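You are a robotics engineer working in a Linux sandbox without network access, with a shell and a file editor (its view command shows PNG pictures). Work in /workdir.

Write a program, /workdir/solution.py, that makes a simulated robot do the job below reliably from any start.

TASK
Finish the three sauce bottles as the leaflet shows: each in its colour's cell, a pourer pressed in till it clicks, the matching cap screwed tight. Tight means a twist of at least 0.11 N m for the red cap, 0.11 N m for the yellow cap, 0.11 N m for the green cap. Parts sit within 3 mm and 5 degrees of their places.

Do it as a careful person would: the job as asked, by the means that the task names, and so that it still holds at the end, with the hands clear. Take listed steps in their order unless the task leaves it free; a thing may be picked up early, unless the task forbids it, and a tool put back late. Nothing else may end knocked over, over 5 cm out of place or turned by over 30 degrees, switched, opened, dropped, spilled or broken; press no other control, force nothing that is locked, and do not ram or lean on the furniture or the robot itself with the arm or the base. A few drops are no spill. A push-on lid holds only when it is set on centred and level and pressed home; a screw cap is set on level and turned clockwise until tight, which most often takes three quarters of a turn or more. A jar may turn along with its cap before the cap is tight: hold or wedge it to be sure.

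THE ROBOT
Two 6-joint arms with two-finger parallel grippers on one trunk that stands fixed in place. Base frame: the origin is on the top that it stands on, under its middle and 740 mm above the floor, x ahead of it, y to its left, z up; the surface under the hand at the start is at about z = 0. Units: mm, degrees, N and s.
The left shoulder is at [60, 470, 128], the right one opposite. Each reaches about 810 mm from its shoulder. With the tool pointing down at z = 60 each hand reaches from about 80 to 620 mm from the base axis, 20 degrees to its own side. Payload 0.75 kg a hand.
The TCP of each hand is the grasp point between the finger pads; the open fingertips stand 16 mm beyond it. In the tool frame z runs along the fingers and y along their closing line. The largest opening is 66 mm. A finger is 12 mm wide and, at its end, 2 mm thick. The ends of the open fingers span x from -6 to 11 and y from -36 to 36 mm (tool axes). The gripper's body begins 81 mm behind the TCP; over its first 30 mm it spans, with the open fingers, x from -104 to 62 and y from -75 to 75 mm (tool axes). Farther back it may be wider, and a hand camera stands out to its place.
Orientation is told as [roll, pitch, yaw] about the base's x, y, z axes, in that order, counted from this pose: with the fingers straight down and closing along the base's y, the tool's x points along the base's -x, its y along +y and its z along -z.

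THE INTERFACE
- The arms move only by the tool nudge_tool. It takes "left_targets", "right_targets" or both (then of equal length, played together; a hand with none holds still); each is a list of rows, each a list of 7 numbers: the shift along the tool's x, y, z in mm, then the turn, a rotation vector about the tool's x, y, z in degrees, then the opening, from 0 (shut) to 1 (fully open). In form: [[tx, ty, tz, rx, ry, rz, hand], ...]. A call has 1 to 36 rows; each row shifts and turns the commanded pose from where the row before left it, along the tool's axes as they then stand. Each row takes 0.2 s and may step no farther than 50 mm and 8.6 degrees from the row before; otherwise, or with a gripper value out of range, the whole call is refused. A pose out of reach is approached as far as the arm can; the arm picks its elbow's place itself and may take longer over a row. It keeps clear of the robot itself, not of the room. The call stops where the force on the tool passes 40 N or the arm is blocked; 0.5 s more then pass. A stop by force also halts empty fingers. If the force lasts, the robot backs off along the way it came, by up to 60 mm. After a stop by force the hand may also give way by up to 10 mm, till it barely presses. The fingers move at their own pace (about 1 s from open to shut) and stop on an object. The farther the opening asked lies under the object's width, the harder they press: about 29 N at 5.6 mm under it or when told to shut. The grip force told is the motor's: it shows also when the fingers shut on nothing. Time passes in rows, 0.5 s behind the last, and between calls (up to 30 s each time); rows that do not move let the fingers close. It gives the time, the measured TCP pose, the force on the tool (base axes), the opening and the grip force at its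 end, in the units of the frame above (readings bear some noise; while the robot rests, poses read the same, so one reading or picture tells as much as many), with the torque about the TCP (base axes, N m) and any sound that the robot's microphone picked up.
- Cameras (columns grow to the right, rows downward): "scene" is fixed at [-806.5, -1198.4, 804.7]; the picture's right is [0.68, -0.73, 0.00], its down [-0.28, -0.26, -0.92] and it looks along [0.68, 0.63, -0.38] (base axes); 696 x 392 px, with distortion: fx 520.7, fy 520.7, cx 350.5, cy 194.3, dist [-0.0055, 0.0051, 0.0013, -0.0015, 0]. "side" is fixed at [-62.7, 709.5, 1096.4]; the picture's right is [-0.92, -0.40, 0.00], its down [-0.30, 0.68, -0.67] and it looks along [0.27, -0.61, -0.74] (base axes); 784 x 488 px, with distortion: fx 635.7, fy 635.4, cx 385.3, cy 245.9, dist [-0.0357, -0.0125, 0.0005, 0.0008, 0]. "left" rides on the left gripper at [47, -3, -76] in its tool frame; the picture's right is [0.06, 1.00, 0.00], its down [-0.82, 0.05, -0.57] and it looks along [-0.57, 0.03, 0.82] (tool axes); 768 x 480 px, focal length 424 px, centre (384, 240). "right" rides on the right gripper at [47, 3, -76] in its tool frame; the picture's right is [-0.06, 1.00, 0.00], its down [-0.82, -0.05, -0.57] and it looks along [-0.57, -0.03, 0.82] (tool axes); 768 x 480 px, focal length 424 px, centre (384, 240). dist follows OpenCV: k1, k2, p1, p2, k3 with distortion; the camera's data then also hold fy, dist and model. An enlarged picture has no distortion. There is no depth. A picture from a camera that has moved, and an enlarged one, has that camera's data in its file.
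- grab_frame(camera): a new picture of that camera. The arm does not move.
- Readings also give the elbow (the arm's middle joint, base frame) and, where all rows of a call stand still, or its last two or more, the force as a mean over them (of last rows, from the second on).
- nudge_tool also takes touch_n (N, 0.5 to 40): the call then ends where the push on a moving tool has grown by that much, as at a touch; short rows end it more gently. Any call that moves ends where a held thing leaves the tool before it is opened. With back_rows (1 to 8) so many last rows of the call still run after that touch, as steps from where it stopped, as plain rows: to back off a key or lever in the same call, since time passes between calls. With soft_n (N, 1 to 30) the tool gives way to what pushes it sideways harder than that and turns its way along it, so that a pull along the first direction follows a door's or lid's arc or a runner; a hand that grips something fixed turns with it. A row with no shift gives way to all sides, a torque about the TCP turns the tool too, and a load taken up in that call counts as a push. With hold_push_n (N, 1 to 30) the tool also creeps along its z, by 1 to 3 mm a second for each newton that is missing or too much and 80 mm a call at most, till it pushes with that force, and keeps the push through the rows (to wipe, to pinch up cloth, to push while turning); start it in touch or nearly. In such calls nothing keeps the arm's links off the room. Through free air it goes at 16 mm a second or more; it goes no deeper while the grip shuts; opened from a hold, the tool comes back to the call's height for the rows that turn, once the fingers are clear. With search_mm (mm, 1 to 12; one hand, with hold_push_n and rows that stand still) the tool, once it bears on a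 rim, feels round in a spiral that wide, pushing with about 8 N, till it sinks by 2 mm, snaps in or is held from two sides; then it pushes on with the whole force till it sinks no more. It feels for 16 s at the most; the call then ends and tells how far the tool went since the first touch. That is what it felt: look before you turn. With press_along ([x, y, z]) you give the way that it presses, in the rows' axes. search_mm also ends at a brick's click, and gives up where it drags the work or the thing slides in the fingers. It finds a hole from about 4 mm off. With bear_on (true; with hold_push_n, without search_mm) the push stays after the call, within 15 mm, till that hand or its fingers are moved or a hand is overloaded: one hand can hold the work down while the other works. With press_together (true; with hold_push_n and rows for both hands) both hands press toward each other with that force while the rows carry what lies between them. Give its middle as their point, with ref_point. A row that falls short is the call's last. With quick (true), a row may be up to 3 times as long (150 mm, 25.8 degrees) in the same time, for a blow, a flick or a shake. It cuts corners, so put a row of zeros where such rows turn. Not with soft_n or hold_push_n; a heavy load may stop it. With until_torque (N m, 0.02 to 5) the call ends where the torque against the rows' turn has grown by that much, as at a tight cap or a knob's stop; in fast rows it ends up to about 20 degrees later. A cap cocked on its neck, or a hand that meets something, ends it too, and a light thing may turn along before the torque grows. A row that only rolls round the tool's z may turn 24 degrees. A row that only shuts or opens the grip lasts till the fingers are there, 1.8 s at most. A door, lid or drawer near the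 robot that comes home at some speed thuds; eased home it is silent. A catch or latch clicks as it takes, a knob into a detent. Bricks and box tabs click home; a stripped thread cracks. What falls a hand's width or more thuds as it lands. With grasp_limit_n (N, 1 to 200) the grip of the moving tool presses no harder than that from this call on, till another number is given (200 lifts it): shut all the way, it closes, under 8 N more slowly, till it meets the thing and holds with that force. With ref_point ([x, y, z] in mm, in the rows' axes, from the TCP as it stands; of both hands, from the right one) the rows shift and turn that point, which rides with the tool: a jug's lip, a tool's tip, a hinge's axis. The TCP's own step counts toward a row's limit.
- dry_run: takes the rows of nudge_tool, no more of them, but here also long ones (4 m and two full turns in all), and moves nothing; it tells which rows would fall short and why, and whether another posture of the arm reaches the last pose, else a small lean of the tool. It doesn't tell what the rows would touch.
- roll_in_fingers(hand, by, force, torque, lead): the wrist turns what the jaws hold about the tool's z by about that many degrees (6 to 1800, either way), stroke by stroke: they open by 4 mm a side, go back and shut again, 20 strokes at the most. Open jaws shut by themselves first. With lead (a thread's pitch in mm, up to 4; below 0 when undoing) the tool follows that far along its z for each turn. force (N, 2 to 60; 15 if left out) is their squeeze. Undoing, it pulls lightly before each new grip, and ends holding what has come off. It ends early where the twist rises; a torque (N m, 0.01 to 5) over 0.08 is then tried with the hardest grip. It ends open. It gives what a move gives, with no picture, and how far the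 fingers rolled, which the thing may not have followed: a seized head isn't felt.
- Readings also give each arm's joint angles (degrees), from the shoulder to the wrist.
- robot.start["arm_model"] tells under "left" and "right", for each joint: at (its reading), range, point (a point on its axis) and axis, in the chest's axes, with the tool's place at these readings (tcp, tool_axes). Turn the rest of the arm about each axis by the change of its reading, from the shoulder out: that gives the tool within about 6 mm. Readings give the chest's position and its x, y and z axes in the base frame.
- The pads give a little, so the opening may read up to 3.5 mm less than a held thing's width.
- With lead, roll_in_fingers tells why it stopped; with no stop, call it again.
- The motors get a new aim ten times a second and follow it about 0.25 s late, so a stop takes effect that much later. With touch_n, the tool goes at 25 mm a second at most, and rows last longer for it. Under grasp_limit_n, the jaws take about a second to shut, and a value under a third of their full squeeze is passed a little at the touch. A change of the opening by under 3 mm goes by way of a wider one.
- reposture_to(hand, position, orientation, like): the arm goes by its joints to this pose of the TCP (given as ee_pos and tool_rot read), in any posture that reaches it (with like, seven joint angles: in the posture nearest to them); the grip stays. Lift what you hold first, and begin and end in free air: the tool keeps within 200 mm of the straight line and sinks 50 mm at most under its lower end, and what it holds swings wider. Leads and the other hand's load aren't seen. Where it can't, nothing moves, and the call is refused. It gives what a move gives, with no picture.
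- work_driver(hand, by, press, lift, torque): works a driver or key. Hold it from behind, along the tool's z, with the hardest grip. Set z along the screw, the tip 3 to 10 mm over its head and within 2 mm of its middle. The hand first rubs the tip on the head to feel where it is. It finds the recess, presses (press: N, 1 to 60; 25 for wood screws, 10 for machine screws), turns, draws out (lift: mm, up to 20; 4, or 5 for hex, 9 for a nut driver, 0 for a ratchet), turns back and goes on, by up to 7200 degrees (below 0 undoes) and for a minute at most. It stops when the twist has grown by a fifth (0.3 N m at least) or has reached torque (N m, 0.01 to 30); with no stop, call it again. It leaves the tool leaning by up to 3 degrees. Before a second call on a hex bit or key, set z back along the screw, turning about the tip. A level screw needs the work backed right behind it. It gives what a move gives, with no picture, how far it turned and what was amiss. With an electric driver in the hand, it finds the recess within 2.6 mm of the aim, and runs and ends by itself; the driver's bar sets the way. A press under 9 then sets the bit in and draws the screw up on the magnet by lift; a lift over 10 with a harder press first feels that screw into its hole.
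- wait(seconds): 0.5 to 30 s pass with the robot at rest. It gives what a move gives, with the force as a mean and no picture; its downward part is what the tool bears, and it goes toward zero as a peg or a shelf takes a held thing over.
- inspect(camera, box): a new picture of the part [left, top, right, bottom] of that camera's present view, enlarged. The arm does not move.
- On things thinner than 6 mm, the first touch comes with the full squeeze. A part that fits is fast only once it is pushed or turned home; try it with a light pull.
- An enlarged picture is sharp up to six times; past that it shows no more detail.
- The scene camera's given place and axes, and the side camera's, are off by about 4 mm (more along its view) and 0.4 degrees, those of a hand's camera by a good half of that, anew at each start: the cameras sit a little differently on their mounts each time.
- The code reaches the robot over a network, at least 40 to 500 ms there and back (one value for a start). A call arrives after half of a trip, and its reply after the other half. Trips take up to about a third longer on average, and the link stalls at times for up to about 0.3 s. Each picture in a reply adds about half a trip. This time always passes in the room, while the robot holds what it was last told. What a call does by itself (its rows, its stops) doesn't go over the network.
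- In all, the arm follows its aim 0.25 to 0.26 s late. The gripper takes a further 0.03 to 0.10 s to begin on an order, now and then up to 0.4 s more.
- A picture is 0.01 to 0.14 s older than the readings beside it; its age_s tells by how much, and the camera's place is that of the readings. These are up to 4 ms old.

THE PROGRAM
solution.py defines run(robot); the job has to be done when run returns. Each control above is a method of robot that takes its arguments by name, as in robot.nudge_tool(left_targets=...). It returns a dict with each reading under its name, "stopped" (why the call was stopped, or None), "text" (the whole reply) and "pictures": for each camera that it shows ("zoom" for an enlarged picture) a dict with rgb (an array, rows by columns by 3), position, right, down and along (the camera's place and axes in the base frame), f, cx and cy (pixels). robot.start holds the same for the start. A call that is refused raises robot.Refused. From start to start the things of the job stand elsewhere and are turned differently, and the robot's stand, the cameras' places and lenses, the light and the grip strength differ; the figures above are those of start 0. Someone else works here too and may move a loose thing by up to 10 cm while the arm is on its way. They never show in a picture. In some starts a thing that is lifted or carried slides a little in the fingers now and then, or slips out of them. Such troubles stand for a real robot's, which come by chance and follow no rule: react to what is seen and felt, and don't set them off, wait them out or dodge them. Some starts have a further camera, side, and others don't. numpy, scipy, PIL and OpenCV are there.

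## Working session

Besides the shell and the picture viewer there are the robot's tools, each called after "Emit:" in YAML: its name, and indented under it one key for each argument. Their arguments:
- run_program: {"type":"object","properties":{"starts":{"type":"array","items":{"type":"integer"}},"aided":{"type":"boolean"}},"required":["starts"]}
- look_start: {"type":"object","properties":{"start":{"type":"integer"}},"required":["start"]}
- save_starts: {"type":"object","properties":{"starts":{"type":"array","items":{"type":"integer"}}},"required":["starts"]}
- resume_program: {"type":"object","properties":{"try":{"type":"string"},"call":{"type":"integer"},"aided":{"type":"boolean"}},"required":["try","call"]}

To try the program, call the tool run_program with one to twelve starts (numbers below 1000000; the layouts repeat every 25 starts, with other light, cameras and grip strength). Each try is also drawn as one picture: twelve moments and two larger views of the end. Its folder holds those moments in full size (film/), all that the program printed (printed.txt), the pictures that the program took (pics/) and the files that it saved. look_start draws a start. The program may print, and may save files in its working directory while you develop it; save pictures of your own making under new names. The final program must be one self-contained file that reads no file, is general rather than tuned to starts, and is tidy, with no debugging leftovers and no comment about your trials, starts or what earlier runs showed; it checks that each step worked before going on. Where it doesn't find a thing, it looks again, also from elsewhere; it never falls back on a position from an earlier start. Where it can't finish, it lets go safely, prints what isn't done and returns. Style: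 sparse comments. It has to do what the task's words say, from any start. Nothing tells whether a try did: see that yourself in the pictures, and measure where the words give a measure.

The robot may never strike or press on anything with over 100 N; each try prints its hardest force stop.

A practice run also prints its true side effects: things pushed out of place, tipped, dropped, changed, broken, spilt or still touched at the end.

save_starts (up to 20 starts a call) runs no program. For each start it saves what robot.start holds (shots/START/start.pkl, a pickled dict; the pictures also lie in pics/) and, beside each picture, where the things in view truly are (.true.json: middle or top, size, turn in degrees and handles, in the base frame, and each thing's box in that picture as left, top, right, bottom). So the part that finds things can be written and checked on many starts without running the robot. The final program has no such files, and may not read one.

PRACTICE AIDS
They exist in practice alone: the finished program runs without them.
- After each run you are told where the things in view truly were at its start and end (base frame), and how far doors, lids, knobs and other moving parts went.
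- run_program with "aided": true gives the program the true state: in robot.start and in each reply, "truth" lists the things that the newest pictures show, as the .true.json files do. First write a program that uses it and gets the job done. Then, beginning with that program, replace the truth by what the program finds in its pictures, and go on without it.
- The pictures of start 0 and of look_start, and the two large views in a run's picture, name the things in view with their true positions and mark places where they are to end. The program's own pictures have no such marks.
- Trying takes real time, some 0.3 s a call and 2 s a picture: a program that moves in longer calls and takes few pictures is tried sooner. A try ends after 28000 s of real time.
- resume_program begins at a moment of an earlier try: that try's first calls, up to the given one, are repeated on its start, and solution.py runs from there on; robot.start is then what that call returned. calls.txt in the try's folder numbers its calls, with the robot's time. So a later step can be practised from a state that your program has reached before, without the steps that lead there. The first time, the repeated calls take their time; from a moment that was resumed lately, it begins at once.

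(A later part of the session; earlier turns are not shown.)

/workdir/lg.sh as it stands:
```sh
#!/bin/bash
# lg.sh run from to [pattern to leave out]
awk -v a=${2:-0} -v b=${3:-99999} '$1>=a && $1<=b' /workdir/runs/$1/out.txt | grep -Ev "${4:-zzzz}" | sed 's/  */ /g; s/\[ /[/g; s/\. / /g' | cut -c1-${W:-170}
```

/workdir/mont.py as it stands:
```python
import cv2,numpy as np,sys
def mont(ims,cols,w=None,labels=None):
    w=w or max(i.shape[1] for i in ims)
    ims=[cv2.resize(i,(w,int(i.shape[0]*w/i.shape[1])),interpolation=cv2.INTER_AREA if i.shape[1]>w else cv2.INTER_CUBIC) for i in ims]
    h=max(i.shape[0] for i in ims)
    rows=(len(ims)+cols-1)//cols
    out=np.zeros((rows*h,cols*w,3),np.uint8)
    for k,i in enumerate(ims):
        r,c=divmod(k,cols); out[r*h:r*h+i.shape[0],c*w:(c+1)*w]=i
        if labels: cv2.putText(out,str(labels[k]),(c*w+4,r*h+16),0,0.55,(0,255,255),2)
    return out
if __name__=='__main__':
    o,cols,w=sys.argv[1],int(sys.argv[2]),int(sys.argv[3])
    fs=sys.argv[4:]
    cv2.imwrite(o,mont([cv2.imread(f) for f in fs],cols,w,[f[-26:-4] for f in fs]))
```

```bash
cd /workdir && grep -n 'TROUBLE\|> screw\|> finish' runs/012_start4/out.txt | cut -c1-130 | head -40; n=$(grep '> screw' runs/012_start4/out.txt | head -1 | awk '{print $1}'); ./lg.sh 012_start4 $((n-14)) $((n+40)) 'fit held'
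```

```text
84:  55   108 > finish rbottle[346. 138.  57.] t0
164:  87   175 > finish gbottle[157. 239.  56.] t0
248: 123   240 > finish ybottle[250. 337.  66.] t0
329: 157   301 > finish rpourer[426. 112.  13.] t1
417: 196   362 > finish ypourer[439.  18.  13.] t3
496: 229   416 > finish gpourer[ 279. -145.   24.] t1
579: 264   467 > finish gcap[ 511. -196.   18.] t0
641: 287   508 > screw right
733: 366   652 > finish ycap[ 234. -288.   19.] t0
801: 391   693 > screw right
817: 400   722 !  screw TROUBLE it slipped out of the fingers
818: 400   722 !  fasten TROUBLE it slipped out of the fingers
819: 400   722 !  advance TROUBLE it slipped out of the fingers
836: 411   741 !  choose TROUBLE no way to take it
837: 411   741 !  advance TROUBLE no way to take it
843: 414   766 !  choose TROUBLE no way to take it
844: 414   766 !  advance TROUBLE no way to take it
850: 417   790 > finish rcap[ 376. -326.   19.] t0
969: 459   867 > screw right
1023: 492   954 > finish ycap[260. -85.  17.] t89
1025: 492   954 !  choose TROUBLE no way to take it
1026: 492   954 !  advance TROUBLE no way to take it
1032: 495   981 !  choose TROUBLE no way to take it
1033: 495   981 !  advance TROUBLE no way to take it
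1039: 498  1006 !  choose TROUBLE no way to take it
1040: 498  1006 !  advance TROUBLE no way to take it
1046: 501  1031 > finish ycap[260. -85.  17.] t89
1048: 501  1031 !  choose TROUBLE no way to take it
1049: 501  1031 !  advance TROUBLE no way to take it
1055: 504  1056 !  choose TROUBLE no way to take it
1056: 504  1056 !  advance TROUBLE no way to take it
1062: 507  1078 !  choose TROUBLE no way to take it
1063: 507  1078 !  advance TROUBLE no way to take it
 273 486  r 7 [513.9 -187.9 64.2] g 47.1 F [3.2 1.3 5.3] tz 0.03 q6 -56.4
 273 486 settle True 1 [-0.2 0.6 0.2 -0.1 -0.3 0.3]
 274 488  r 9 [514.4 -188 23.8] g 47.1 F [2 2.7 5.5] tz 0.05 q6 -56.2
 275 489  r 3 [514.1 -188.1 23.3] g 30.5 F [-13.8 -8.3 2.5] tz 0.01 q6 -56.2
 275 489 > lift right
 276 491 truth green cap [514.0, -192.0, 45.0] 139.0 0
 276 491  r 7 [513.6 -189.4 51.4] g 30.5 F [-0.1 0.7 -7.6] tz 0.0 q6 -56.2
 277 491 hold T[0.5 -0 22.2] z[-0 0 -100.]
 277 491 < lift v277 
 277 491 > enter right T[187.2 -38.7 131 ] z[0 -0 -100.]
 277 491 > line_up right T[187.2 -38.7 131 ] z[0 -0 -100.]
 278 491 hold T[0.5 -0 22.1] z[0 0 -100.]
 279 498 truth green cap [223.0, -69.0, 220.0] -80.0 2
 279 498  r 27 [220 -62.5 226.2] g 30.5 F [7.5 17.7 5.7] tz -0.05 q6 -158.9
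 280 498 hold T[0.6 -0 22 ] z[0 1 -100.]
 280 498 caddy right local [-0.5 0.1 0.2 0 -0 -0 ]
 280 498 top pourer share 1.00 [0 -0.2 0 ]
 280 498 < sight_place T[186.9 -38.2 109 ] z[-0 -0 100.] 
 281 499 truth green cap [232.0, -85.0, 183.0] -80.0 0
 281 499  r 3 [228.8 -78.2 188.7] g 30.5 F [6 15.9 4.2] tz -0.05 q6 -161.9
 282 499 hold T[0.6 -0.1 21.9] z[0 1 -100.]
 282 499 top pourer share 1.00 [0.5 -0.2 0 ]
 282 499 < sight_place T[187 -38.4 108.8] z[0 0 100.] 
 283 501 truth green cap [190.0, -36.0, 172.0] -80.0 0
 283 501  r 3 [186.6 -29.1 176.9] g 30.5 F [-3.6 -16.3 -6.1] tz -0.02 q6 -154.4
 284 503 truth green cap [191.0, -36.0, 157.0] -80.0 1
 284 503  r 7 [187.2 -29.4 162.8] g 30.5 F [-1.7 -3.9 1.8] tz 0.0 q6 -154.3
 285 505  r 7 [185.8 -29.5 162.7] g 30.5 F [-0.1 -2.7 2.4] tz 0.0 q6 -154.1
 285 505 settle True 2 [-0.5 0.4 0.1 -0.1 0.1 -0.2]
 286 505 hold T[0.6 -0 21.8] z[1 0 -100.]
 286 505 < line_up T[186.6 -38.9 130.7] z[0 -0 -100.] 
 287 508 truth green cap [190.0, -37.0, 133.0] -80.0 0
 287 508  r 14 [186.3 -30.4 138.4] g 30.5 F [-0.4 1.7 5.4] tz -0.04 q6 -154.5
 287 508 < lower 8.78 
 287 508 < enter T[186.6 -38.9 130.7] z[0 -0 -100.] 
 287 508 > fasten right T[186.6 -38.9 130.7] z[0 -0 -100.]
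 287 508 > screw right
 288 510  r 3 [186.9 -29.9 137.4] g 30.5 F [2.5 9.6 18.6] tz -0.02 q6 -154.5
 288 510 > stroke right
 288 510 < stroke [-165 -105.] 
 289 513  r 8 [187.4 -29.9 137.1] g 30.5 F [-3.5 -5.9 9.8] tz 0.0 q6 -115.9
 290 514  r 2 [187.5 -29.9 132 ] g 42.6 F [-1.4 -3.2 2.2] tz 0.08 q6 -115.5
 291 516  r 7 [187.4 -30.6 130 ] g 42.6 F [-0.9 -3.6 2.3] tz -0.03 q6 -164.5
 292 518  r 3 [187.1 -30.5 129.9] g 29.8 F [-1 0.3 4.8] tz -0.02 q6 -164.8
 293 521  r 10 [186.5 -30.6 129.3] g 29.8 F [-0.8 -3.2 1.6] tz 0.03 q6 -115.6
 294 522  r 2 [187 -30.7 129.2] g 41.4 F [-1.3 -4.2 1.1] tz 0.01 q6 -114.8
 295 524  r 7 [186.8 -30.9 129 ] g 41.4 F [-2.3 -3.9 0.1] tz -0.02 q6 -164.7
 296 525  r 3 [186.4 -30.8 128.9] g 30.4 F [-1.2 -1.9 1.7] tz 0.04 q6 -165.3
 297 528  r 11 [185.9 -30.2 128.4] g 30.4 F [1.8 6.9 6.8] tz 0.01 q6 -115.3
 298 529  r 2 [186.4 -30.5 128.3] g 41.4 F [-1.2 -5.3 0.3] tz 0.01 q6 -115.0
 299 531  r 7 [187.2 -31.4 127.8] g 41.4 F [-2.7 -9.8 -2.6] tz -0.02 q6 -164.8
 300 533  r 3 [186.8 -30.9 127.7] g 30.3 F [1.7 5.2 7 ] tz -0.06 q6 -165.2
 301 537  r 11 [186 -30.7 127.1] g 30.3 F [0.3 4.6 3 ] tz 0.02 q6 -115.5
 302 538 truth green cap [190.0, -37.0, 130.0] 94.0 0
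 302 538  r 2 [186.9 -31.3 127.1] g 42.4 F [-1.4 -4.7 -1.6] tz 0.02 q6 -115.4
 303 540  r 7 [187.7 -31.2 127 ] g 42.4 F [2.2 5 4.9] tz -0.01 q6 -164.2
 304 541  r 3 [187 -30.9 126.9] g 29.6 F [-2.5 -6.1 0.2] tz 0.05 q6 -164.9
 305 544  r 10 [186.4 -30.7 126.5] g 29.6 F [0.4 5.6 2.5] tz 0.1 q6 -115.5
 306 545  r 3 [186.4 -30.8 126.4] g 29.6 F [-1.9 -4.6 0 ] tz 0.04 q6 -114.0
 307 546  r 3 [186.3 -30.7 126.4] g 29.6 F [-1.6 -4.7 -0.2] tz 0.04 q6 -112.4
 308 547  r 3 [186.3 -30.6 126.4] g 29.6 F [1.1 8.4 6.9] tz 0.08 q6 -110.9
 309 548  r 3 [186.1 -30.9 126.4] g 29.6 F [-0.7 -0.1 0.6] tz 0.04 q6 -109.1
 310 550  r 3 [186.1 -30.8 126.3] g 29.6 F [1.8 8.2 7 ] tz 0.07 q6 -108.1
 311 551  r 3 [186.1 -30.8 126.3] g 29.6 F [-1.4 -0.9 2 ] tz 0.06 q6 -106.2
 312 552  r 3 [186.1 -30.7 126.3] g 29.6 F [0.2 1.9 3.3] tz 0.04 q6 -105.2
 313 553  r 3 [186.1 -30.7 126.2] g 29.6 F [1.4 8.9 6.4] tz 0.03 q6 -103.5
 314 554  r 2 [186.5 -31.6 126.1] g 41.7 F [-0.4 -0.2 1.3] tz 0.04 q6 -103.1
 315 556  r 8 [187.2 -31.4 126.2] g 41.7 F [-2 -8.8 -2.3] tz -0.01 q6 -164.4
 316 558  r 3 [186.5 -31.1 126.2] g 29.7 F [-1.5 -5.2 0.3] tz -0.03 q6 -165.0
 317 561  r 10 [185.9 -30.9 125.7] g 29.7 F [-0.7 -0.4 -0.2] tz 0.02 q6 -115.7
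 318 562  r 2 [186.9 -31.2 125.7] g 41.6 F [-1.6 -5.3 -2.2] tz 0.02 q6 -115.2
 319 564  r 7 [186.9 -31.3 125.5] g 41.6 F [0.5 2.5 0.9] tz -0.06 q6 -164.6
 320 566  r 3 [186.5 -31.3 125.5] g 30.4 F [-0.5 1.4 0.5] tz -0.05 q6 -164.7
 321 569  r 10 [185.6 -30.8 125.3] g 30.4 F [-2 -3.6 -0.3] tz 0.04 q6 -115.9
 322 570  r 2 [186.8 -31.1 125.1] g 41.4 F [0.9 0.1 0.1] tz 0.05 q6 -115.7
 323 572  r 7 [187.1 -31.3 125 ] g 41.4 F [-1.6 -4.4 -1.5] tz 0.01 q6 -164.6
 324 574  r 3 [186.7 -31.2 125 ] g 30.1 F [-1 -0.4 0.1] tz 0.0 q6 -164.8
 325 577  r 10 [185.5 -30.6 124.9] g 30.1 F [-2.1 -1.1 0.1] tz 0.07 q6 -115.6
 326 579  r 2 [186.3 -31.3 125.1] g 42.1 F [-1.6 -5.5 -1.5] tz -0.01 q6 -115.2
 327 580  r 7 [186.8 -31.5 125.1] g 42.1 F [0.3 3.8 2.2] tz -0.02 q6 -164.6
```

```bash
cd /workdir && ./lg.sh 012_start4 345 366 'fit held|caddy'; echo; ./lg.sh 012_start4 391 412 'caddy'; echo;  ./lg.sh 012_start4 459 492 'caddy' | head -50
```

```text
 345 618  r 10 [185.8 -30.6 123.9] g 30.4 F [-1.9 -3.9 0.3] tz 0.07 q6 -115.5
 346 619  r 2 [186.4 -30.7 123.9] g 41.8 F [-0.3 1.6 -0.3] tz -0.01 q6 -115.4
 347 621  r 7 [187 -31.3 124.3] g 41.8 F [-0.4 -2.2 -2 ] tz 0.02 q6 -164.7
 348 623  r 3 [186.2 -31 124.2] g 29.8 F [-1.4 -3.1 0.5] tz -0.03 q6 -164.9
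 349 626  r 10 [185.4 -30.3 124.1] g 29.8 F [-2.8 -5.8 -0.9] tz 0.1 q6 -115.7
 350 628  r 2 [185.9 -31.5 124.2] g 41.7 F [-2.4 -9.3 -3.7] tz 0.04 q6 -115.3
 351 630  r 7 [187.2 -31.1 124.2] g 41.7 F [-0.5 1.2 0 ] tz -0.01 q6 -164.7
 352 631  r 3 [186.7 -30.5 124.3] g 30.3 F [-0.5 -1 -0.3] tz 0.03 q6 -165.1
 353 633  r 11 [186.2 -30.3 124.3] g 30.3 F [-2.6 -7 0.3] tz -0.01 q6 -149.4 >> stopped in row 5 (right hand): the torque grew by the amount asked; the commanded pose is 
 354 634  r 3 [186.3 -30.4 124.1] g 30.3 F [-0.5 -2.8 -0.4] tz 0.05 q6 -148.8
 355 635  r 3 [186.3 -30.3 124.1] g 30.3 F [-1.5 -3.8 -0.3] tz 0.15 q6 -147.6
 356 636  r 3 [186.3 -30.2 124.1] g 30.3 F [-2.4 -7.3 0.3] tz 0.18 q6 -146.2
 357 638  r 3 [186.4 -30.2 124.1] g 30.3 F [-1.7 -4.4 0.3] tz 0.22 q6 -145.0
 357 638 < screw True 
 357 638 > let_go right
 358 639  r 2 [186.4 -30.1 124.1] g 30.3 F [-2.7 -7.3 -0.3] tz -0.02 q6 -145.4
 359 640  r 2 [186.4 -30 124.2] g 46.3 F [-1.8 -6.6 -3.3] tz 0.02 q6 -145.4
 360 642  r 7 [186.3 -29.5 161.8] g 46.3 F [0 1.9 -7.5] tz -0.02 q6 -145.4
 360 642 < fasten True 
 360 642 > check right gcap[187 -38 126.] t0
 361 643  r 4 [184.6 -27.3 233.2] g 66.1 F [4.2 17.1 5.5] tz -0.01 q6 -143.3
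 363 646  r 10 [204.9 -65.7 226.1] g 66.1 F [4.1 14.3 4.3] tz 0.02 q6 -93.4
 365 652  r 26 [149.4 -55.2 222 ] g 66.1 F [3.1 12.6 3.9] tz -0.03 q6 97.8
 366 652 fit cap 3 share 0.57 last 0.52 [-0.5 0.1 1 0.5 -0.4 0.6]
 366 652 fit cap 3 share 0.57 last 0.53 [-0.6 0.3 -4.9 1 -0.3 1.1]
 366 652 fit cap 3 share 0.56 last 0.51 [-0.7 0.3 -10.7 1 -0.3 1 ]
 366 652 < check True 
 366 652 < next_part ycap[234 -288 19.] t0 
 366 652 > finish ycap[234 -288 19.] t0
 366 652 > advance ycap[234 -288 19.] t0
 366 652 < choose [right hold(slant 0 w 31 [0 0 22.7]) T[234.1 -288.1 24.3] z[0 -0 -100.]] 
 366 652 > examine right ycap[234 -288 19.] t0

 391 693 truth yellow cap [284.0, -78.0, 132.0] 65.0 0
 391 693  r 14 [282.6 -71.1 136.9] g 29.7 F [0.9 1.4 4.5] tz 0.0 q6 -152.7
 391 693 < lower 7.45 
 391 693 < enter T[281.3 -81.1 130.3] z[0 -0 -100.] 
 391 693 > fasten right T[281.3 -81.1 130.3] z[0 -0 -100.]
 391 693 > screw right
 392 694 truth yellow cap [284.0, -78.0, 126.0] 65.0 0
 392 694  r 3 [282.7 -71.5 131.3] g 29.7 F [0.8 2.4 6.2] tz 0.0 q6 -152.7
 392 694 > stroke right
 392 694 < stroke [-165 165.] 
 393 699 truth yellow cap [284.0, -75.0, 123.0] -24.0 0
 393 699  r 19 [282.1 -71.1 128.7] g 29.7 F [-2.9 -3.7 1 ] tz 0.06 q6 -62.8
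 394 703  r 19 [281.9 -71.3 128 ] g 29.7 F [-1.4 -2.9 0.8] tz 0.03 q6 27.4
 395 708 truth yellow cap [286.0, -79.0, 122.0] 155.0 1
 395 708  r 19 [282.2 -71.8 127.5] g 29.7 F [-3.9 -4.6 0.5] tz 0.02 q6 117.3
 396 710  r 8 [282.2 -71.7 127 ] g 29.7 F [-2.7 -6.9 -0.5] tz 0.0 q6 155.0
 397 711 truth yellow cap [264.0, -84.0, 16.0] 145.0 90
 397 711  r 2 [282.1 -71.8 127 ] g 41.6 F [-3.3 -5.3 -1.1] tz -0.05 q6 155.1 >> None heard: thud
 398 719  r 36 [282.5 -72.6 126.6] g 41.6 F [-6.1 -13.2 -3.7] tz -0.01 q6 -125.6
 399 720  r 5 [282.4 -71.6 126.5] g 41.6 F [2.6 4 3.1] tz -0.06 q6 -164.4
 400 722  r 3 [282.1 -71.9 126.5] g 0.0 F [-3.5 -8.3 -1.6] tz -0.03 q6 -164.8
 400 722 ! screw TROUBLE it slipped out of the fingers
 400 722 ! fasten TROUBLE it slipped out of the fingers
 400 722 ! advance TROUBLE it slipped out of the fingers
 400 722 > free_hands ycap
 401 723  r 2 [281.6 -72 126.8] g 0.0 F [-3.4 -5.3 -1.7] tz 0.01 q6 -164.8
 402 724  r 2 [281.5 -71.6 127.2] g 47.5 F [-3 -6.3 -3.7] tz -0.05 q6 -165.0
 403 726  r 7 [282.1 -70 164.6] g 47.5 F [-0.6 1.4 -6.9] tz -0.02 q6 -165.0
 403 726 > advance ycap
 403 726 > find_again ycap
 404 728  r 5 [301.6 -57.8 253.2] g 66.1 F [1.8 2 -4.8] tz -0.02 q6 -146.4
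 406 732  r 17 [202 -162.6 225.2] g 66.1 F [3.1 12.5 4.7] tz 0.03 q6 -9.7
 408 737  r 18 [200.8 -29.6 232.3] g 66.1 F [-2.9 -9.3 -3.6] tz 0.05 q6 103.9
 410 741  r 18 [367.4 -161.1 218.5] g 66.1 F [-15.3 -11.7 -8.1] tz -0.12 q6 -45.5
 411 741 > find ycap
 411 741 < find T[249.4 -99 16.8] z[59 81 1.] 
 411 741 ! choose TROUBLE no way to take it
 411 741 ! advance TROUBLE no way to take it
 411 741 > free_hands ycap[260 -85 17.] t89
 412 762  r 2 [367.6 -160.3 220 ] g 66.1 F [-4.7 -4.9 -1.9] tz 0.09 q6 -45.6

 459 867 truth red cap [332.0, 16.0, 137.0] -177.0 1
 459 867  r 7 [331.1 22.3 142.3] g 29.7 F [-0.7 -0.7 2.4] tz -0.03 q6 -152.4
 459 867 < lower 12.44 
 459 867 < enter T[331.1 14.5 130.9] z[0 0 -100.] 
 459 867 > fasten right T[331.1 14.5 130.9] z[0 0 -100.]
 459 867 > screw right
 460 868 truth red cap [332.0, 17.0, 132.0] -177.0 0
 460 868  r 3 [331.4 23.7 137.1] g 29.7 F [11 20 15.] tz -0.04 q6 -152.4
 460 868 > stroke right
 460 868 < stroke [-165 165.] 
 461 874  r 19 [331.7 20.9 136.6] g 29.7 F [-14 -25.2 -7 ] tz 0.04 q6 -62.9
 462 878 truth red cap [336.0, 18.0, 131.0] 4.0 2
 462 878 truth white pourer [336.0, 18.0, 128.0] 2
 462 878  r 19 [331 21.6 135.9] g 29.7 F [-13.3 -24.9 -7.6] tz 0.06 q6 27.2
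 463 883 truth red cap [334.0, 16.0, 130.0] -86.0 1
 463 883  r 19 [329.4 23.5 134.7] g 29.8 F [9.6 22.5 13.6] tz 0.03 q6 117.3
 464 885  r 8 [330.8 22.4 134.3] g 29.6 F [-11.4 -20 -8.1] tz 0.08 q6 154.9
 465 886  r 2 [330.7 21.6 134.6] g 41.6 F [-11.9 -20.7 -7.3] tz 0.05 q6 155.4
 466 894  r 36 [330.8 22.6 135.3] g 41.6 F [-0.5 -1.1 2.1] tz -0.03 q6 -125.9
 467 896  r 5 [330.9 22.4 135.2] g 41.6 F [-7.5 -12.2 -2.7] tz 0.0 q6 -165.0
 468 897  r 3 [330.6 22.6 135.1] g 29.9 F [-6.6 -12.9 -1 ] tz 0.03 q6 -165.1
 469 904  r 19 [331.5 21.6 134.1] g 29.8 F [6.7 12.7 11 ] tz 0.04 q6 -75.8
 470 908 truth red cap [336.0, 18.0, 128.0] 55.0 2
 470 908  r 19 [331.3 21.8 133.7] g 29.8 F [4.4 8.3 9 ] tz 0.05 q6 14.3
 471 913  r 19 [329.6 23.4 132.4] g 29.8 F [10.5 21.9 12.9] tz 0.05 q6 104.4
 472 916 truth red cap [334.0, 15.0, 129.0] -87.0 1
 472 916  r 11 [330.6 22.3 133.2] g 29.7 F [-1.3 -2.5 1 ] tz 0.07 q6 155.3
 473 917 truth red cap [332.0, 17.0, 127.0] -87.0 0
 473 917  r 2 [331.2 22.5 131.4] g 41.7 F [3.7 7.4 3.2] tz 0.01 q6 155.4
 474 924  r 36 [331.5 22 131 ] g 41.7 F [3.1 4.8 3.1] tz -0.02 q6 -125.7
 475 926  r 5 [331 22.2 130.8] g 41.7 F [2.3 4.8 3.4] tz -0.05 q6 -165.0
 476 928 truth red sauce bottle [333.0, 16.0, 71.0] -160.0 1
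 476 928 truth white pourer [333.0, 16.0, 130.0] 1
 476 928  r 3 [330.9 22 132.9] g 30.6 F [-13.4 -24.4 -10.1] tz 0.03 q6 -165.1
 477 934  r 19 [331.1 20.8 131 ] g 30.6 F [-3.3 -8.1 -4.1] tz -0.03 q6 -86.3 >> stopped in row 18 (right hand): the torque grew by the amount asked; the commanded pose is
 478 935  r 3 [330.6 21.1 130.9] g 30.6 F [-0.6 -0.2 -1.4] tz 0.0 q6 -85.5
 479 936  r 3 [330.6 21.1 130.8] g 30.6 F [-4.5 -9.1 -4.4] tz 0.2 q6 -84.5
 480 937  r 3 [330.6 21.1 130.8] g 30.6 F [-1.1 0 -0.6] tz 0.17 q6 -83.4
 481 938  r 3 [330.4 21.2 130.8] g 30.6 F [-7.2 -11.6 -6.2] tz 0.21 q6 -81.7
 482 940  r 3 [330.3 21.3 130.8] g 30.6 F [0.6 -0.3 -0.8] tz 0.22 q6 -80.1
 483 941  r 3 [330.1 21.4 130.8] g 30.6 F [-3.4 -7.7 -4.9] tz 0.25 q6 -78.7
 483 941 < screw True 
 483 941 > let_go right
 484 942  r 2 [330 21.5 130.7] g 30.6 F [-1.9 -4.5 -3.3] tz -0.04 q6 -79.0
 485 943 truth red sauce bottle [332.0, 17.0, 68.0] -161.0 0
 485 943  r 2 [329.8 21.7 130.9] g 46.4 F [-1.9 -3.2 -1.6] tz -0.02 q6 -79.0
 486 945  r 7 [330 22.5 168.4] g 46.4 F [-3.3 -8 0.2] tz -0.05 q6 -79.0
 486 945 < fasten True 
 486 945 > check right rcap[330 13 126.] t0
 487 948  r 11 [327.9 24.7 231 ] g 65.7 F [8.1 16.1 4.1] tz -0.01 q6 -146.1
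```

View /workdir/runs/012_start4/film.png

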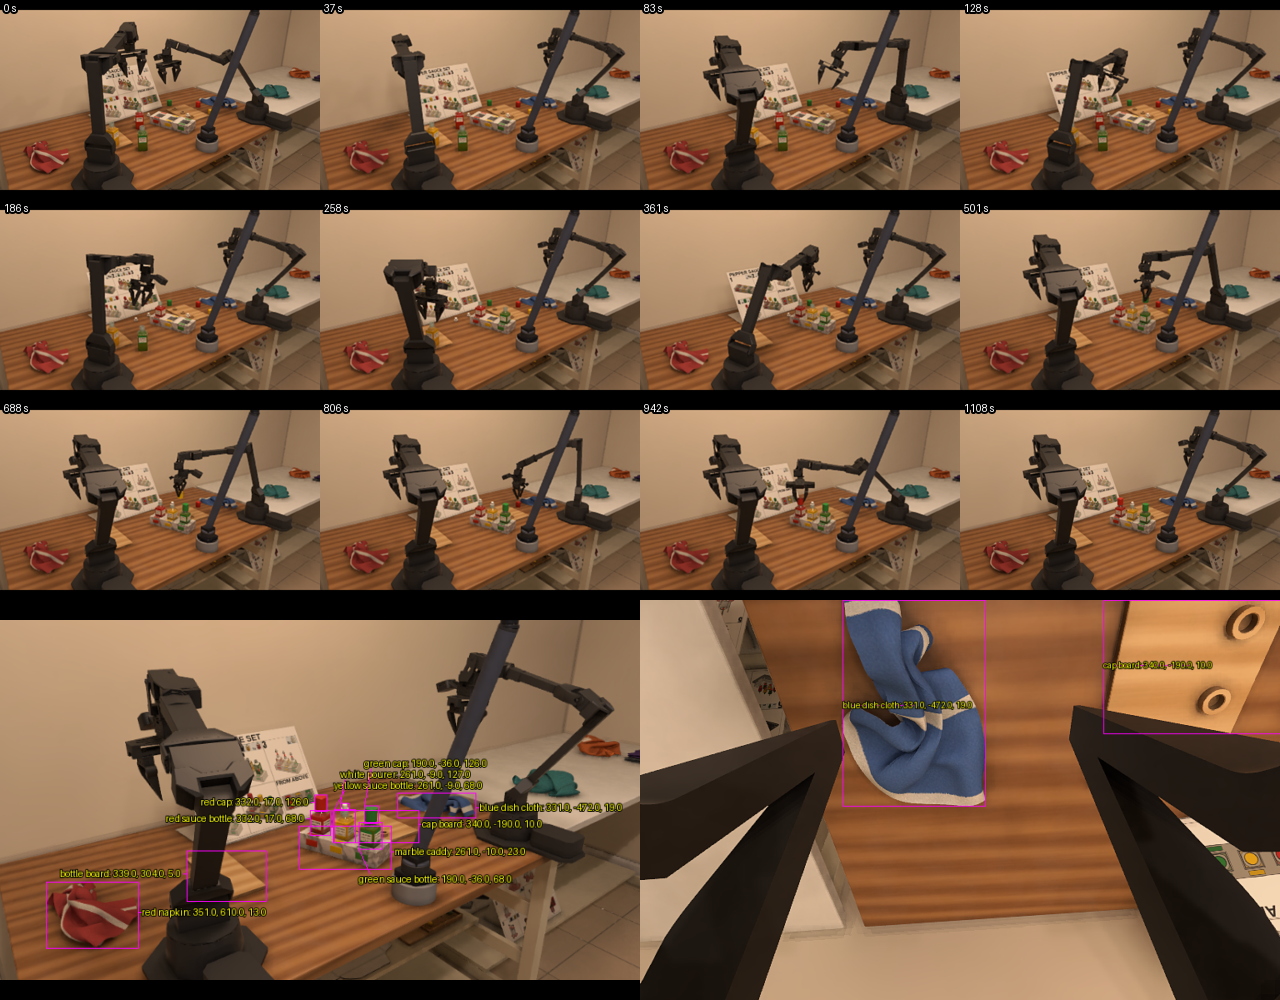

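```bash
cd /workdir && ./lg.sh 012_start4 376 391; echo; ./lg.sh 012_start4 440 459 'caddy|fit held' | tail -32
```

```text
 376 672  r 9 [237.4 -281.8 24.2] g 47.2 F [-0.2 1.6 6.9] tz 0.0 q6 -11.8
 377 674  r 3 [237.1 -282.4 23.3] g 29.7 F [-0.1 -0.8 6.6] tz -0.01 q6 -11.8
 377 674 > lift right
 378 676 truth yellow cap [239.0, -285.0, 47.0] -89.0 0
 378 676  r 7 [237.3 -282.1 53.2] g 29.7 F [1.5 0.6 -11.1] tz 0.0 q6 -12.2
 379 676 fit held cap 1 share 0.61 last 0.68 [-0.8 -0 -0.4 0.1 -0.1 -0 ]
 379 676 fit held cap 1 share 0.71 last 0.79 [-0.3 0.1 -3.4 0.2 -5.4 0.1]
 379 676 hold T[-0.6 -0 21.8] z[0 0 -100.]
 379 676 < lift v379 
 379 676 > enter right T[282.8 -75.6 130.6] z[0 -0 -100.]
 379 676 > line_up right T[282.8 -75.6 130.6] z[0 -0 -100.]
 380 676 fit held cap 1 share 0.62 last 0.69 [-0 0 -0.1 0.1 -0.1 -0 ]
 380 676 fit held cap 1 share 0.70 last 0.78 [0.5 0.1 -2.8 0.1 -5.1 0.1]
 380 676 hold T[-0.6 -0 21.8] z[0 0 -100.]
 381 681 truth yellow cap [310.0, -121.0, 216.0] 64.0 1
 381 681  r 22 [309.4 -114.1 221.7] g 29.7 F [-9.1 -12.4 -6.9] tz -0.01 q6 -157.4
 382 681 fit held cap 1 share 0.63 last 0.70 [-0.2 0 -0.1 0.1 -0.1 0 ]
 382 681 fit held cap 1 share 0.66 last 0.73 [0.1 0.1 -1.4 0.1 -2.5 -0 ]
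 382 681 hold T[-0.8 -0 21.7] z[1 1 -100.]
 382 681 top pourer share 0.50 [-2.7 2 0 ]
 383 682 truth yellow cap [310.0, -129.0, 183.0] 65.0 0
 383 682  r 2 [309.5 -122.9 188.4] g 29.7 F [10.3 14.6 3.7] tz -0.04 q6 -158.8
 384 682 fit held cap 1 share 0.62 last 0.68 [-0 -0 0 0.2 -0.3 -0 ]
 384 682 fit held cap 1 share 0.68 last 0.76 [0.5 0 -3 0.1 -5.5 0.1]
 384 682 hold T[-0.8 -0.1 21.7] z[1 1 -100.]
 384 682 caddy right local [-0.2 -0.3 0.1 -0 0 0 ]
 384 682 top pourer share 0.46 [-3.7 0.5 0 ]
 385 684 truth yellow cap [270.0, -49.0, 253.0] 65.0 0
 385 684  r 4 [267.9 -42.4 257.9] g 29.7 F [-9.4 -19.4 -11.2] tz 0.03 q6 -149.5
 386 684 fit held cap 1 share 0.59 last 0.65 [0.1 0 -0.2 0.1 0.2 0 ]
 386 684 fit held cap 1 share 0.63 last 0.70 [0.4 0.1 -1.7 -0.1 -2.5 -0 ]
 386 684 hold T[-0.6 -0 21.5] z[1 1 -100.]
 386 684 top pourer share 0.92 [3.4 4.6 0 ]
 386 684 < sight_place T[280.7 -81.4 108.8] z[0 0 100.] 
 387 686 truth yellow cap [285.0, -74.0, 171.0] 65.0 0
 387 686  r 4 [283.7 -67.2 176.2] g 29.7 F [8.6 16.6 4.7] tz -0.03 q6 -152.5
 388 688 truth yellow cap [283.0, -79.0, 159.0] 65.0 0
 388 688  r 7 [281.1 -72.5 164.3] g 29.7 F [1.4 1.3 5.8] tz 0.0 q6 -152.5
 389 690  r 7 [282.4 -72.6 161.9] g 29.7 F [0.8 0.4 4.5] tz 0.02 q6 -152.7
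 389 690 settle True 2 [-0.2 -0.3 -0.5 0 0 0.2]
 390 690 fit held cap 1 share 0.62 last 0.69 [-0 -0.1 0 0.1 -0.4 -0 ]
 390 690 fit held cap 1 share 0.71 last 0.79 [0.5 -0 -2.7 0.1 -5.2 0 ]
 390 690 hold T[-0.7 -0.1 21.5] z[2 1 -100.]
 390 690 < line_up T[281.3 -81.1 130.3] z[0 -0 -100.] 
 391 693 truth yellow cap [284.0, -78.0, 132.0] 65.0 0
 391 693  r 14 [282.6 -71.1 136.9] g 29.7 F [0.9 1.4 4.5] tz 0.0 q6 -152.7
 391 693 < lower 7.45 
 391 693 < enter T[281.3 -81.1 130.3] z[0 -0 -100.] 
 391 693 > fasten right T[281.3 -81.1 130.3] z[0 -0 -100.]
 391 693 > screw right

 448 852 truth red cap [333.0, 12.0, 197.0] -177.0 5
 448 852  r 13 [332.9 19.9 203.4] g 29.7 F [-0.7 -1.3 -0.9] tz 0.03 q6 -152.4
 448 852 > line_up right T[331.4 14.3 131.4] z[0 0 -100.]
 449 852 hold T[-1.8 -0.1 22.4] z[0 0 -100.]
 450 854 truth red cap [299.0, 53.0, 202.0] -177.0 11
 450 854  r 3 [297.1 59.9 208.4] g 29.7 F [10.6 24.9 7.5] tz -0.01 q6 -147.7
 451 854 hold T[-1.7 -0.2 22.2] z[1 1 -100.]
 451 854 top pourer share 1.00 [0.4 -0.3 -0 ]
 451 854 < sight_place T[330.3 14 109.2] z[0 0 100.] 
 452 856 truth red cap [357.0, -41.0, 183.0] -178.0 1
 452 856  r 4 [356.1 -34.3 188.4] g 29.7 F [15.6 25.2 6.9] tz -0.05 q6 -157.3
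 453 856 hold T[-1.6 -0.2 22.1] z[1 1 -100.]
 453 856 top pourer share 1.00 [0.4 -0.8 0 ]
 453 856 < sight_place T[329.6 13.8 108.8] z[0 0 100.] 
 454 857 truth red cap [331.0, 17.0, 174.0] -177.0 2
 454 857  r 3 [329.8 24.5 179.8] g 29.7 F [-7.9 -15.8 -5 ] tz 0.07 q6 -152.4
 455 859 truth red cap [332.0, 17.0, 146.0] -177.0 1
 455 859  r 7 [331.3 24.4 151.5] g 29.7 F [-6.3 -10.4 -2.9] tz 0.02 q6 -152.0
 456 861 truth red cap [331.0, 16.0, 157.0] -177.0 0
 456 861  r 8 [330.5 23.6 162.4] g 29.7 F [2.3 2.2 1.1] tz -0.01 q6 -152.1
 456 861 settle True 2 [-0.2 0.1 -0.3 -0.1 -0.2 -0.1]
 457 861 hold T[-1.3 -0.2 21.9] z[0 1 -100.]
 457 861 < line_up T[331.1 14.5 130.9] z[0 0 -100.] 
 458 865 truth red cap [332.0, 15.0, 142.0] -177.0 1
 458 865  r 14 [330.7 22.4 147.6] g 29.7 F [15.2 28.1 6.6] tz -0.02 q6 -152.0
 458 865 < lower 17.75 
 459 867 truth red cap [332.0, 16.0, 137.0] -177.0 1
 459 867  r 7 [331.1 22.3 142.3] g 29.7 F [-0.7 -0.7 2.4] tz -0.03 q6 -152.4
 459 867 < lower 12.44 
 459 867 < enter T[331.1 14.5 130.9] z[0 0 -100.] 
 459 867 > fasten right T[331.1 14.5 130.9] z[0 0 -100.]
 459 867 > screw right
```

```bash
cd /workdir && grep -n 'NEW PLACE' runs/012_start*/out.txt; ./lg.sh 012_start4 360 376 ' \. [lr] '; ./lg.sh 012_start4 411 448 'fit held|fit cap' | grep -v ' r [0-9]' | head -70; python3 mont.py v/a.jpg 3 640 runs/012_start4/z038[246]_top.jpg
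```

```text
runs/012_start10/out.txt:18:   5    12    caddy right NEW PLACE added 
runs/012_start10/out.txt:337: 166   372    caddy left NEW PLACE added 
runs/012_start17/out.txt:20:   9    17    caddy right NEW PLACE added 
runs/012_start17/out.txt:453: 225   402    caddy right NEW PLACE added 
runs/012_start17/out.txt:534: 258   451    caddy right NEW PLACE added [ 25.1 -64.4  -0.3  -0.    0.1   0. ]
runs/012_start17/out.txt:609: 289   502    caddy right NEW PLACE added [-24.5  64.    0.3   0.1  -0.    0.1]
runs/012_start20/out.txt:19:   9    16    caddy left NEW PLACE added 
runs/012_start4/out.txt:20:   9    17    caddy left NEW PLACE added 
runs/012_start4/out.txt:739: 370   659    caddy right NEW PLACE added [ 23.3 -64.5   0.2   0.1  -0.    0. ]
runs/012_start4/out.txt:827: 405   728    caddy right NEW PLACE added [-23.6  64.4  -0.1  -0.    0.1  -0. ]
 360 642 < fasten True 
 360 642 > check right gcap[187 -38 126.] t0
 362 643 caddy right local [-0.1 0.1 0.2 -0 0 -0 ]
 366 652 caddy right added [0.2 -0.1 0.2 0 -0 -0 ]
 366 652 fit cap 3 share 0.57 last 0.52 [-0.5 0.1 1 0.5 -0.4 0.6]
 366 652 fit cap 3 share 0.57 last 0.53 [-0.6 0.3 -4.9 1 -0.3 1.1]
 366 652 fit cap 3 share 0.56 last 0.51 [-0.7 0.3 -10.7 1 -0.3 1 ]
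 366 652 < check True 
 366 652 < next_part ycap[234 -288 19.] t0 
 366 652 > finish ycap[234 -288 19.] t0
 366 652 > advance ycap[234 -288 19.] t0
 366 652 < choose [right hold(slant 0 w 31 [0 0 22.7]) T[234.1 -288.1 24.3] z[0 -0 -100.]] 
 366 652 > examine right ycap[234 -288 19.] t0
 370 659 caddy right NEW PLACE added [23.3 -64.5 0.2 0.1 -0 0 ]
 372 662 best cap ('0.87', array([-0.3, 0.2, 0.3, 0.2, 0.4, 0.2]), 'T[233.9 -288 1.9] z[0 -0 100.]')
 372 662 hollow 368 0.02 T[234 -288 36.9] z[-0 0 -100.]
 372 662 hollow 370 0.01 T[234 -288 36.9] z[-0 0 -100.]
 372 662 hollow 372 0.00 T[234 -288 36.9] z[-0 0 -100.]
 372 662 < examine [v368 v370 v372] 
 372 662 < choose [right hold(slant 0 w 31 [0 0 22.7]) T[234 -288 24.6] z[-0 0 -100.]] 
 372 662 > take right ycap[234 -288 19.] t0 hold(slant 0 w 31 [0 0 22.7]) T[234 -288 24.6] z[-0 0 -100.] [v368 v370 v372]
 374 668 fit cap 4 share 0.87 last 0.83 [-0 -0.4 0.5 0 0.1 -0.6]
 375 670 settle True 1 [-0.3 0.4 0.3 -0.1 -0.2 -0.1]
 411 741 caddy right added [-0.4 0.5 -0.1 0.1 0.1 -0 ]
 411 741 > find ycap
 411 741 < find T[249.4 -99 16.8] z[59 81 1.] 
 411 741 ! choose TROUBLE no way to take it
 411 741 ! advance TROUBLE no way to take it
 411 741 > free_hands ycap[260 -85 17.] t89
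 414 766 > advance ycap[260 -85 17.] t89
 414 766 ! choose TROUBLE no way to take it
 414 766 ! advance TROUBLE no way to take it
 414 766 > free_hands ycap[260 -85 17.] t89
 417 790 < next_part rcap[376 -326 19.] t0 
 417 790 > finish rcap[376 -326 19.] t0
 417 790 > advance rcap[376 -326 19.] t0
 417 790 < choose [right hold(slant 0 w 31 [0 0 22.7]) T[376.3 -326.3 23.9] z[0 0 -100.]] 
 417 790 > examine right rcap[376 -326 19.] t0
 423 801 best cap ('0.88', array([0.5, -0.4, 0.9, -0.6, 0 , 4.5]), 'T[376.9 -326.6 2.1] z[-0 1 100.]')
 423 801 hollow 419 -0.01 T[376.8 -326.3 37.1] z[0 -1 -100.]
 423 801 hollow 421 -0.04 T[376.8 -326.3 37.1] z[0 -1 -100.]
 423 801 hollow 423 0.07 T[376.8 -326.3 37.1] z[0 -1 -100.]
 423 801 < examine [v419 v421 v423] 
 423 801 < choose [right hold(slant 0 w 31 [0 0 22.7]) T[376.8 -326.4 24.8] z[0 -1 -100.]] 
 423 801 > take right rcap[377 -326 20.] t0 hold(slant 0 w 31 [0 0 22.7]) T[376.8 -326.4 24.8] z[0 -1 -100.] [v419 v421 v423]
 425 806 fit cap 4 share 0.89 last 0.84 [-0.7 -0.2 0 0.2 0.2 -0.3]
 427 810 settle True 2 [-0.6 0.2 -0.8 0.3 0.1 -0 ]
 429 814 > lift right
 430 816 truth red cap [382.0, -323.0, 47.0] -7.0 0
 431 816 hold T[-1.8 -0.1 22.9] z[-0 -0 -100.]
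 431 816 < lift v431 
 431 816 > enter right T[331.8 14.1 131.7] z[-0 -0 -100.]
 431 816 > line_up right T[331.8 14.1 131.7] z[-0 -0 -100.]
 432 816 hold T[-1.8 -0.1 22.8] z[-0 -0 -100.]
 433 822 truth red cap [311.0, 36.0, 218.0] -179.0 10
 434 822 hold T[-1.9 -0.1 22.7] z[0 0 -100.]
 434 822 caddy right local [0.6 1.5 0.8 0.1 0.1 -0 ]
 434 822 top pourer share 1.00 [0.1 0 0 ]
 434 822 < sight_place T[330.8 14.4 109.5] z[0 -0 100.] 
 435 824 truth red cap [361.0, -39.0, 183.0] -177.0 1
 436 824 hold T[-1.8 -0.2 22.6] z[-0 0 -100.]
 436 824 top pourer share 1.00 [0.3 -0.3 0 ]
 436 824 < sight_place T[329.8 13.4 108.8] z[0 0 100.] 
 437 825 truth red cap [331.0, 15.0, 175.0] -178.0 2
 438 827 truth red cap [331.0, 16.0, 141.0] -178.0 2
 439 829 truth red cap [332.0, 15.0, 170.0] -177.0 1
 440 832 truth red cap [332.0, 15.0, 162.0] -177.0 0
 441 833 truth red cap [335.0, 11.0, 185.0] -178.0 2
 442 833 truth red cap [335.0, 5.0, 218.0] -178.0 6
 442 833 settle False 5 [2.3 -10.8 62.2 4.9 -3.4 -0.3]
 443 833 hold T[-1.7 -0.2 22.5] z[0 0 -100.]
 443 833 caddy right local [0.6 1.6 0.9 -0.1 0.2 -0.1]
 443 833 < line_up T[331.4 14.3 131.4] z[0 0 -100.] 
 444 842 truth red cap [331.0, 3.0, 169.0] -178.0 3
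 445 844 truth red cap [331.0, 5.0, 156.0] -178.0 3
 445 844 < lower 31.41 
 446 848 truth red cap [332.0, 16.0, 144.0] -177.0 1
 446 848 truth white pourer [333.0, 20.0, 128.0] 2
 446 848 < lower 18.83 
 447 849 truth red cap [338.0, 0.0, 233.0] -178.0 10
 448 852 truth red cap [333.0, 12.0, 197.0] -177.0 5
 448 852 > line_up right T[331.4 14.3 131.4] z[0 0 -100.]
```

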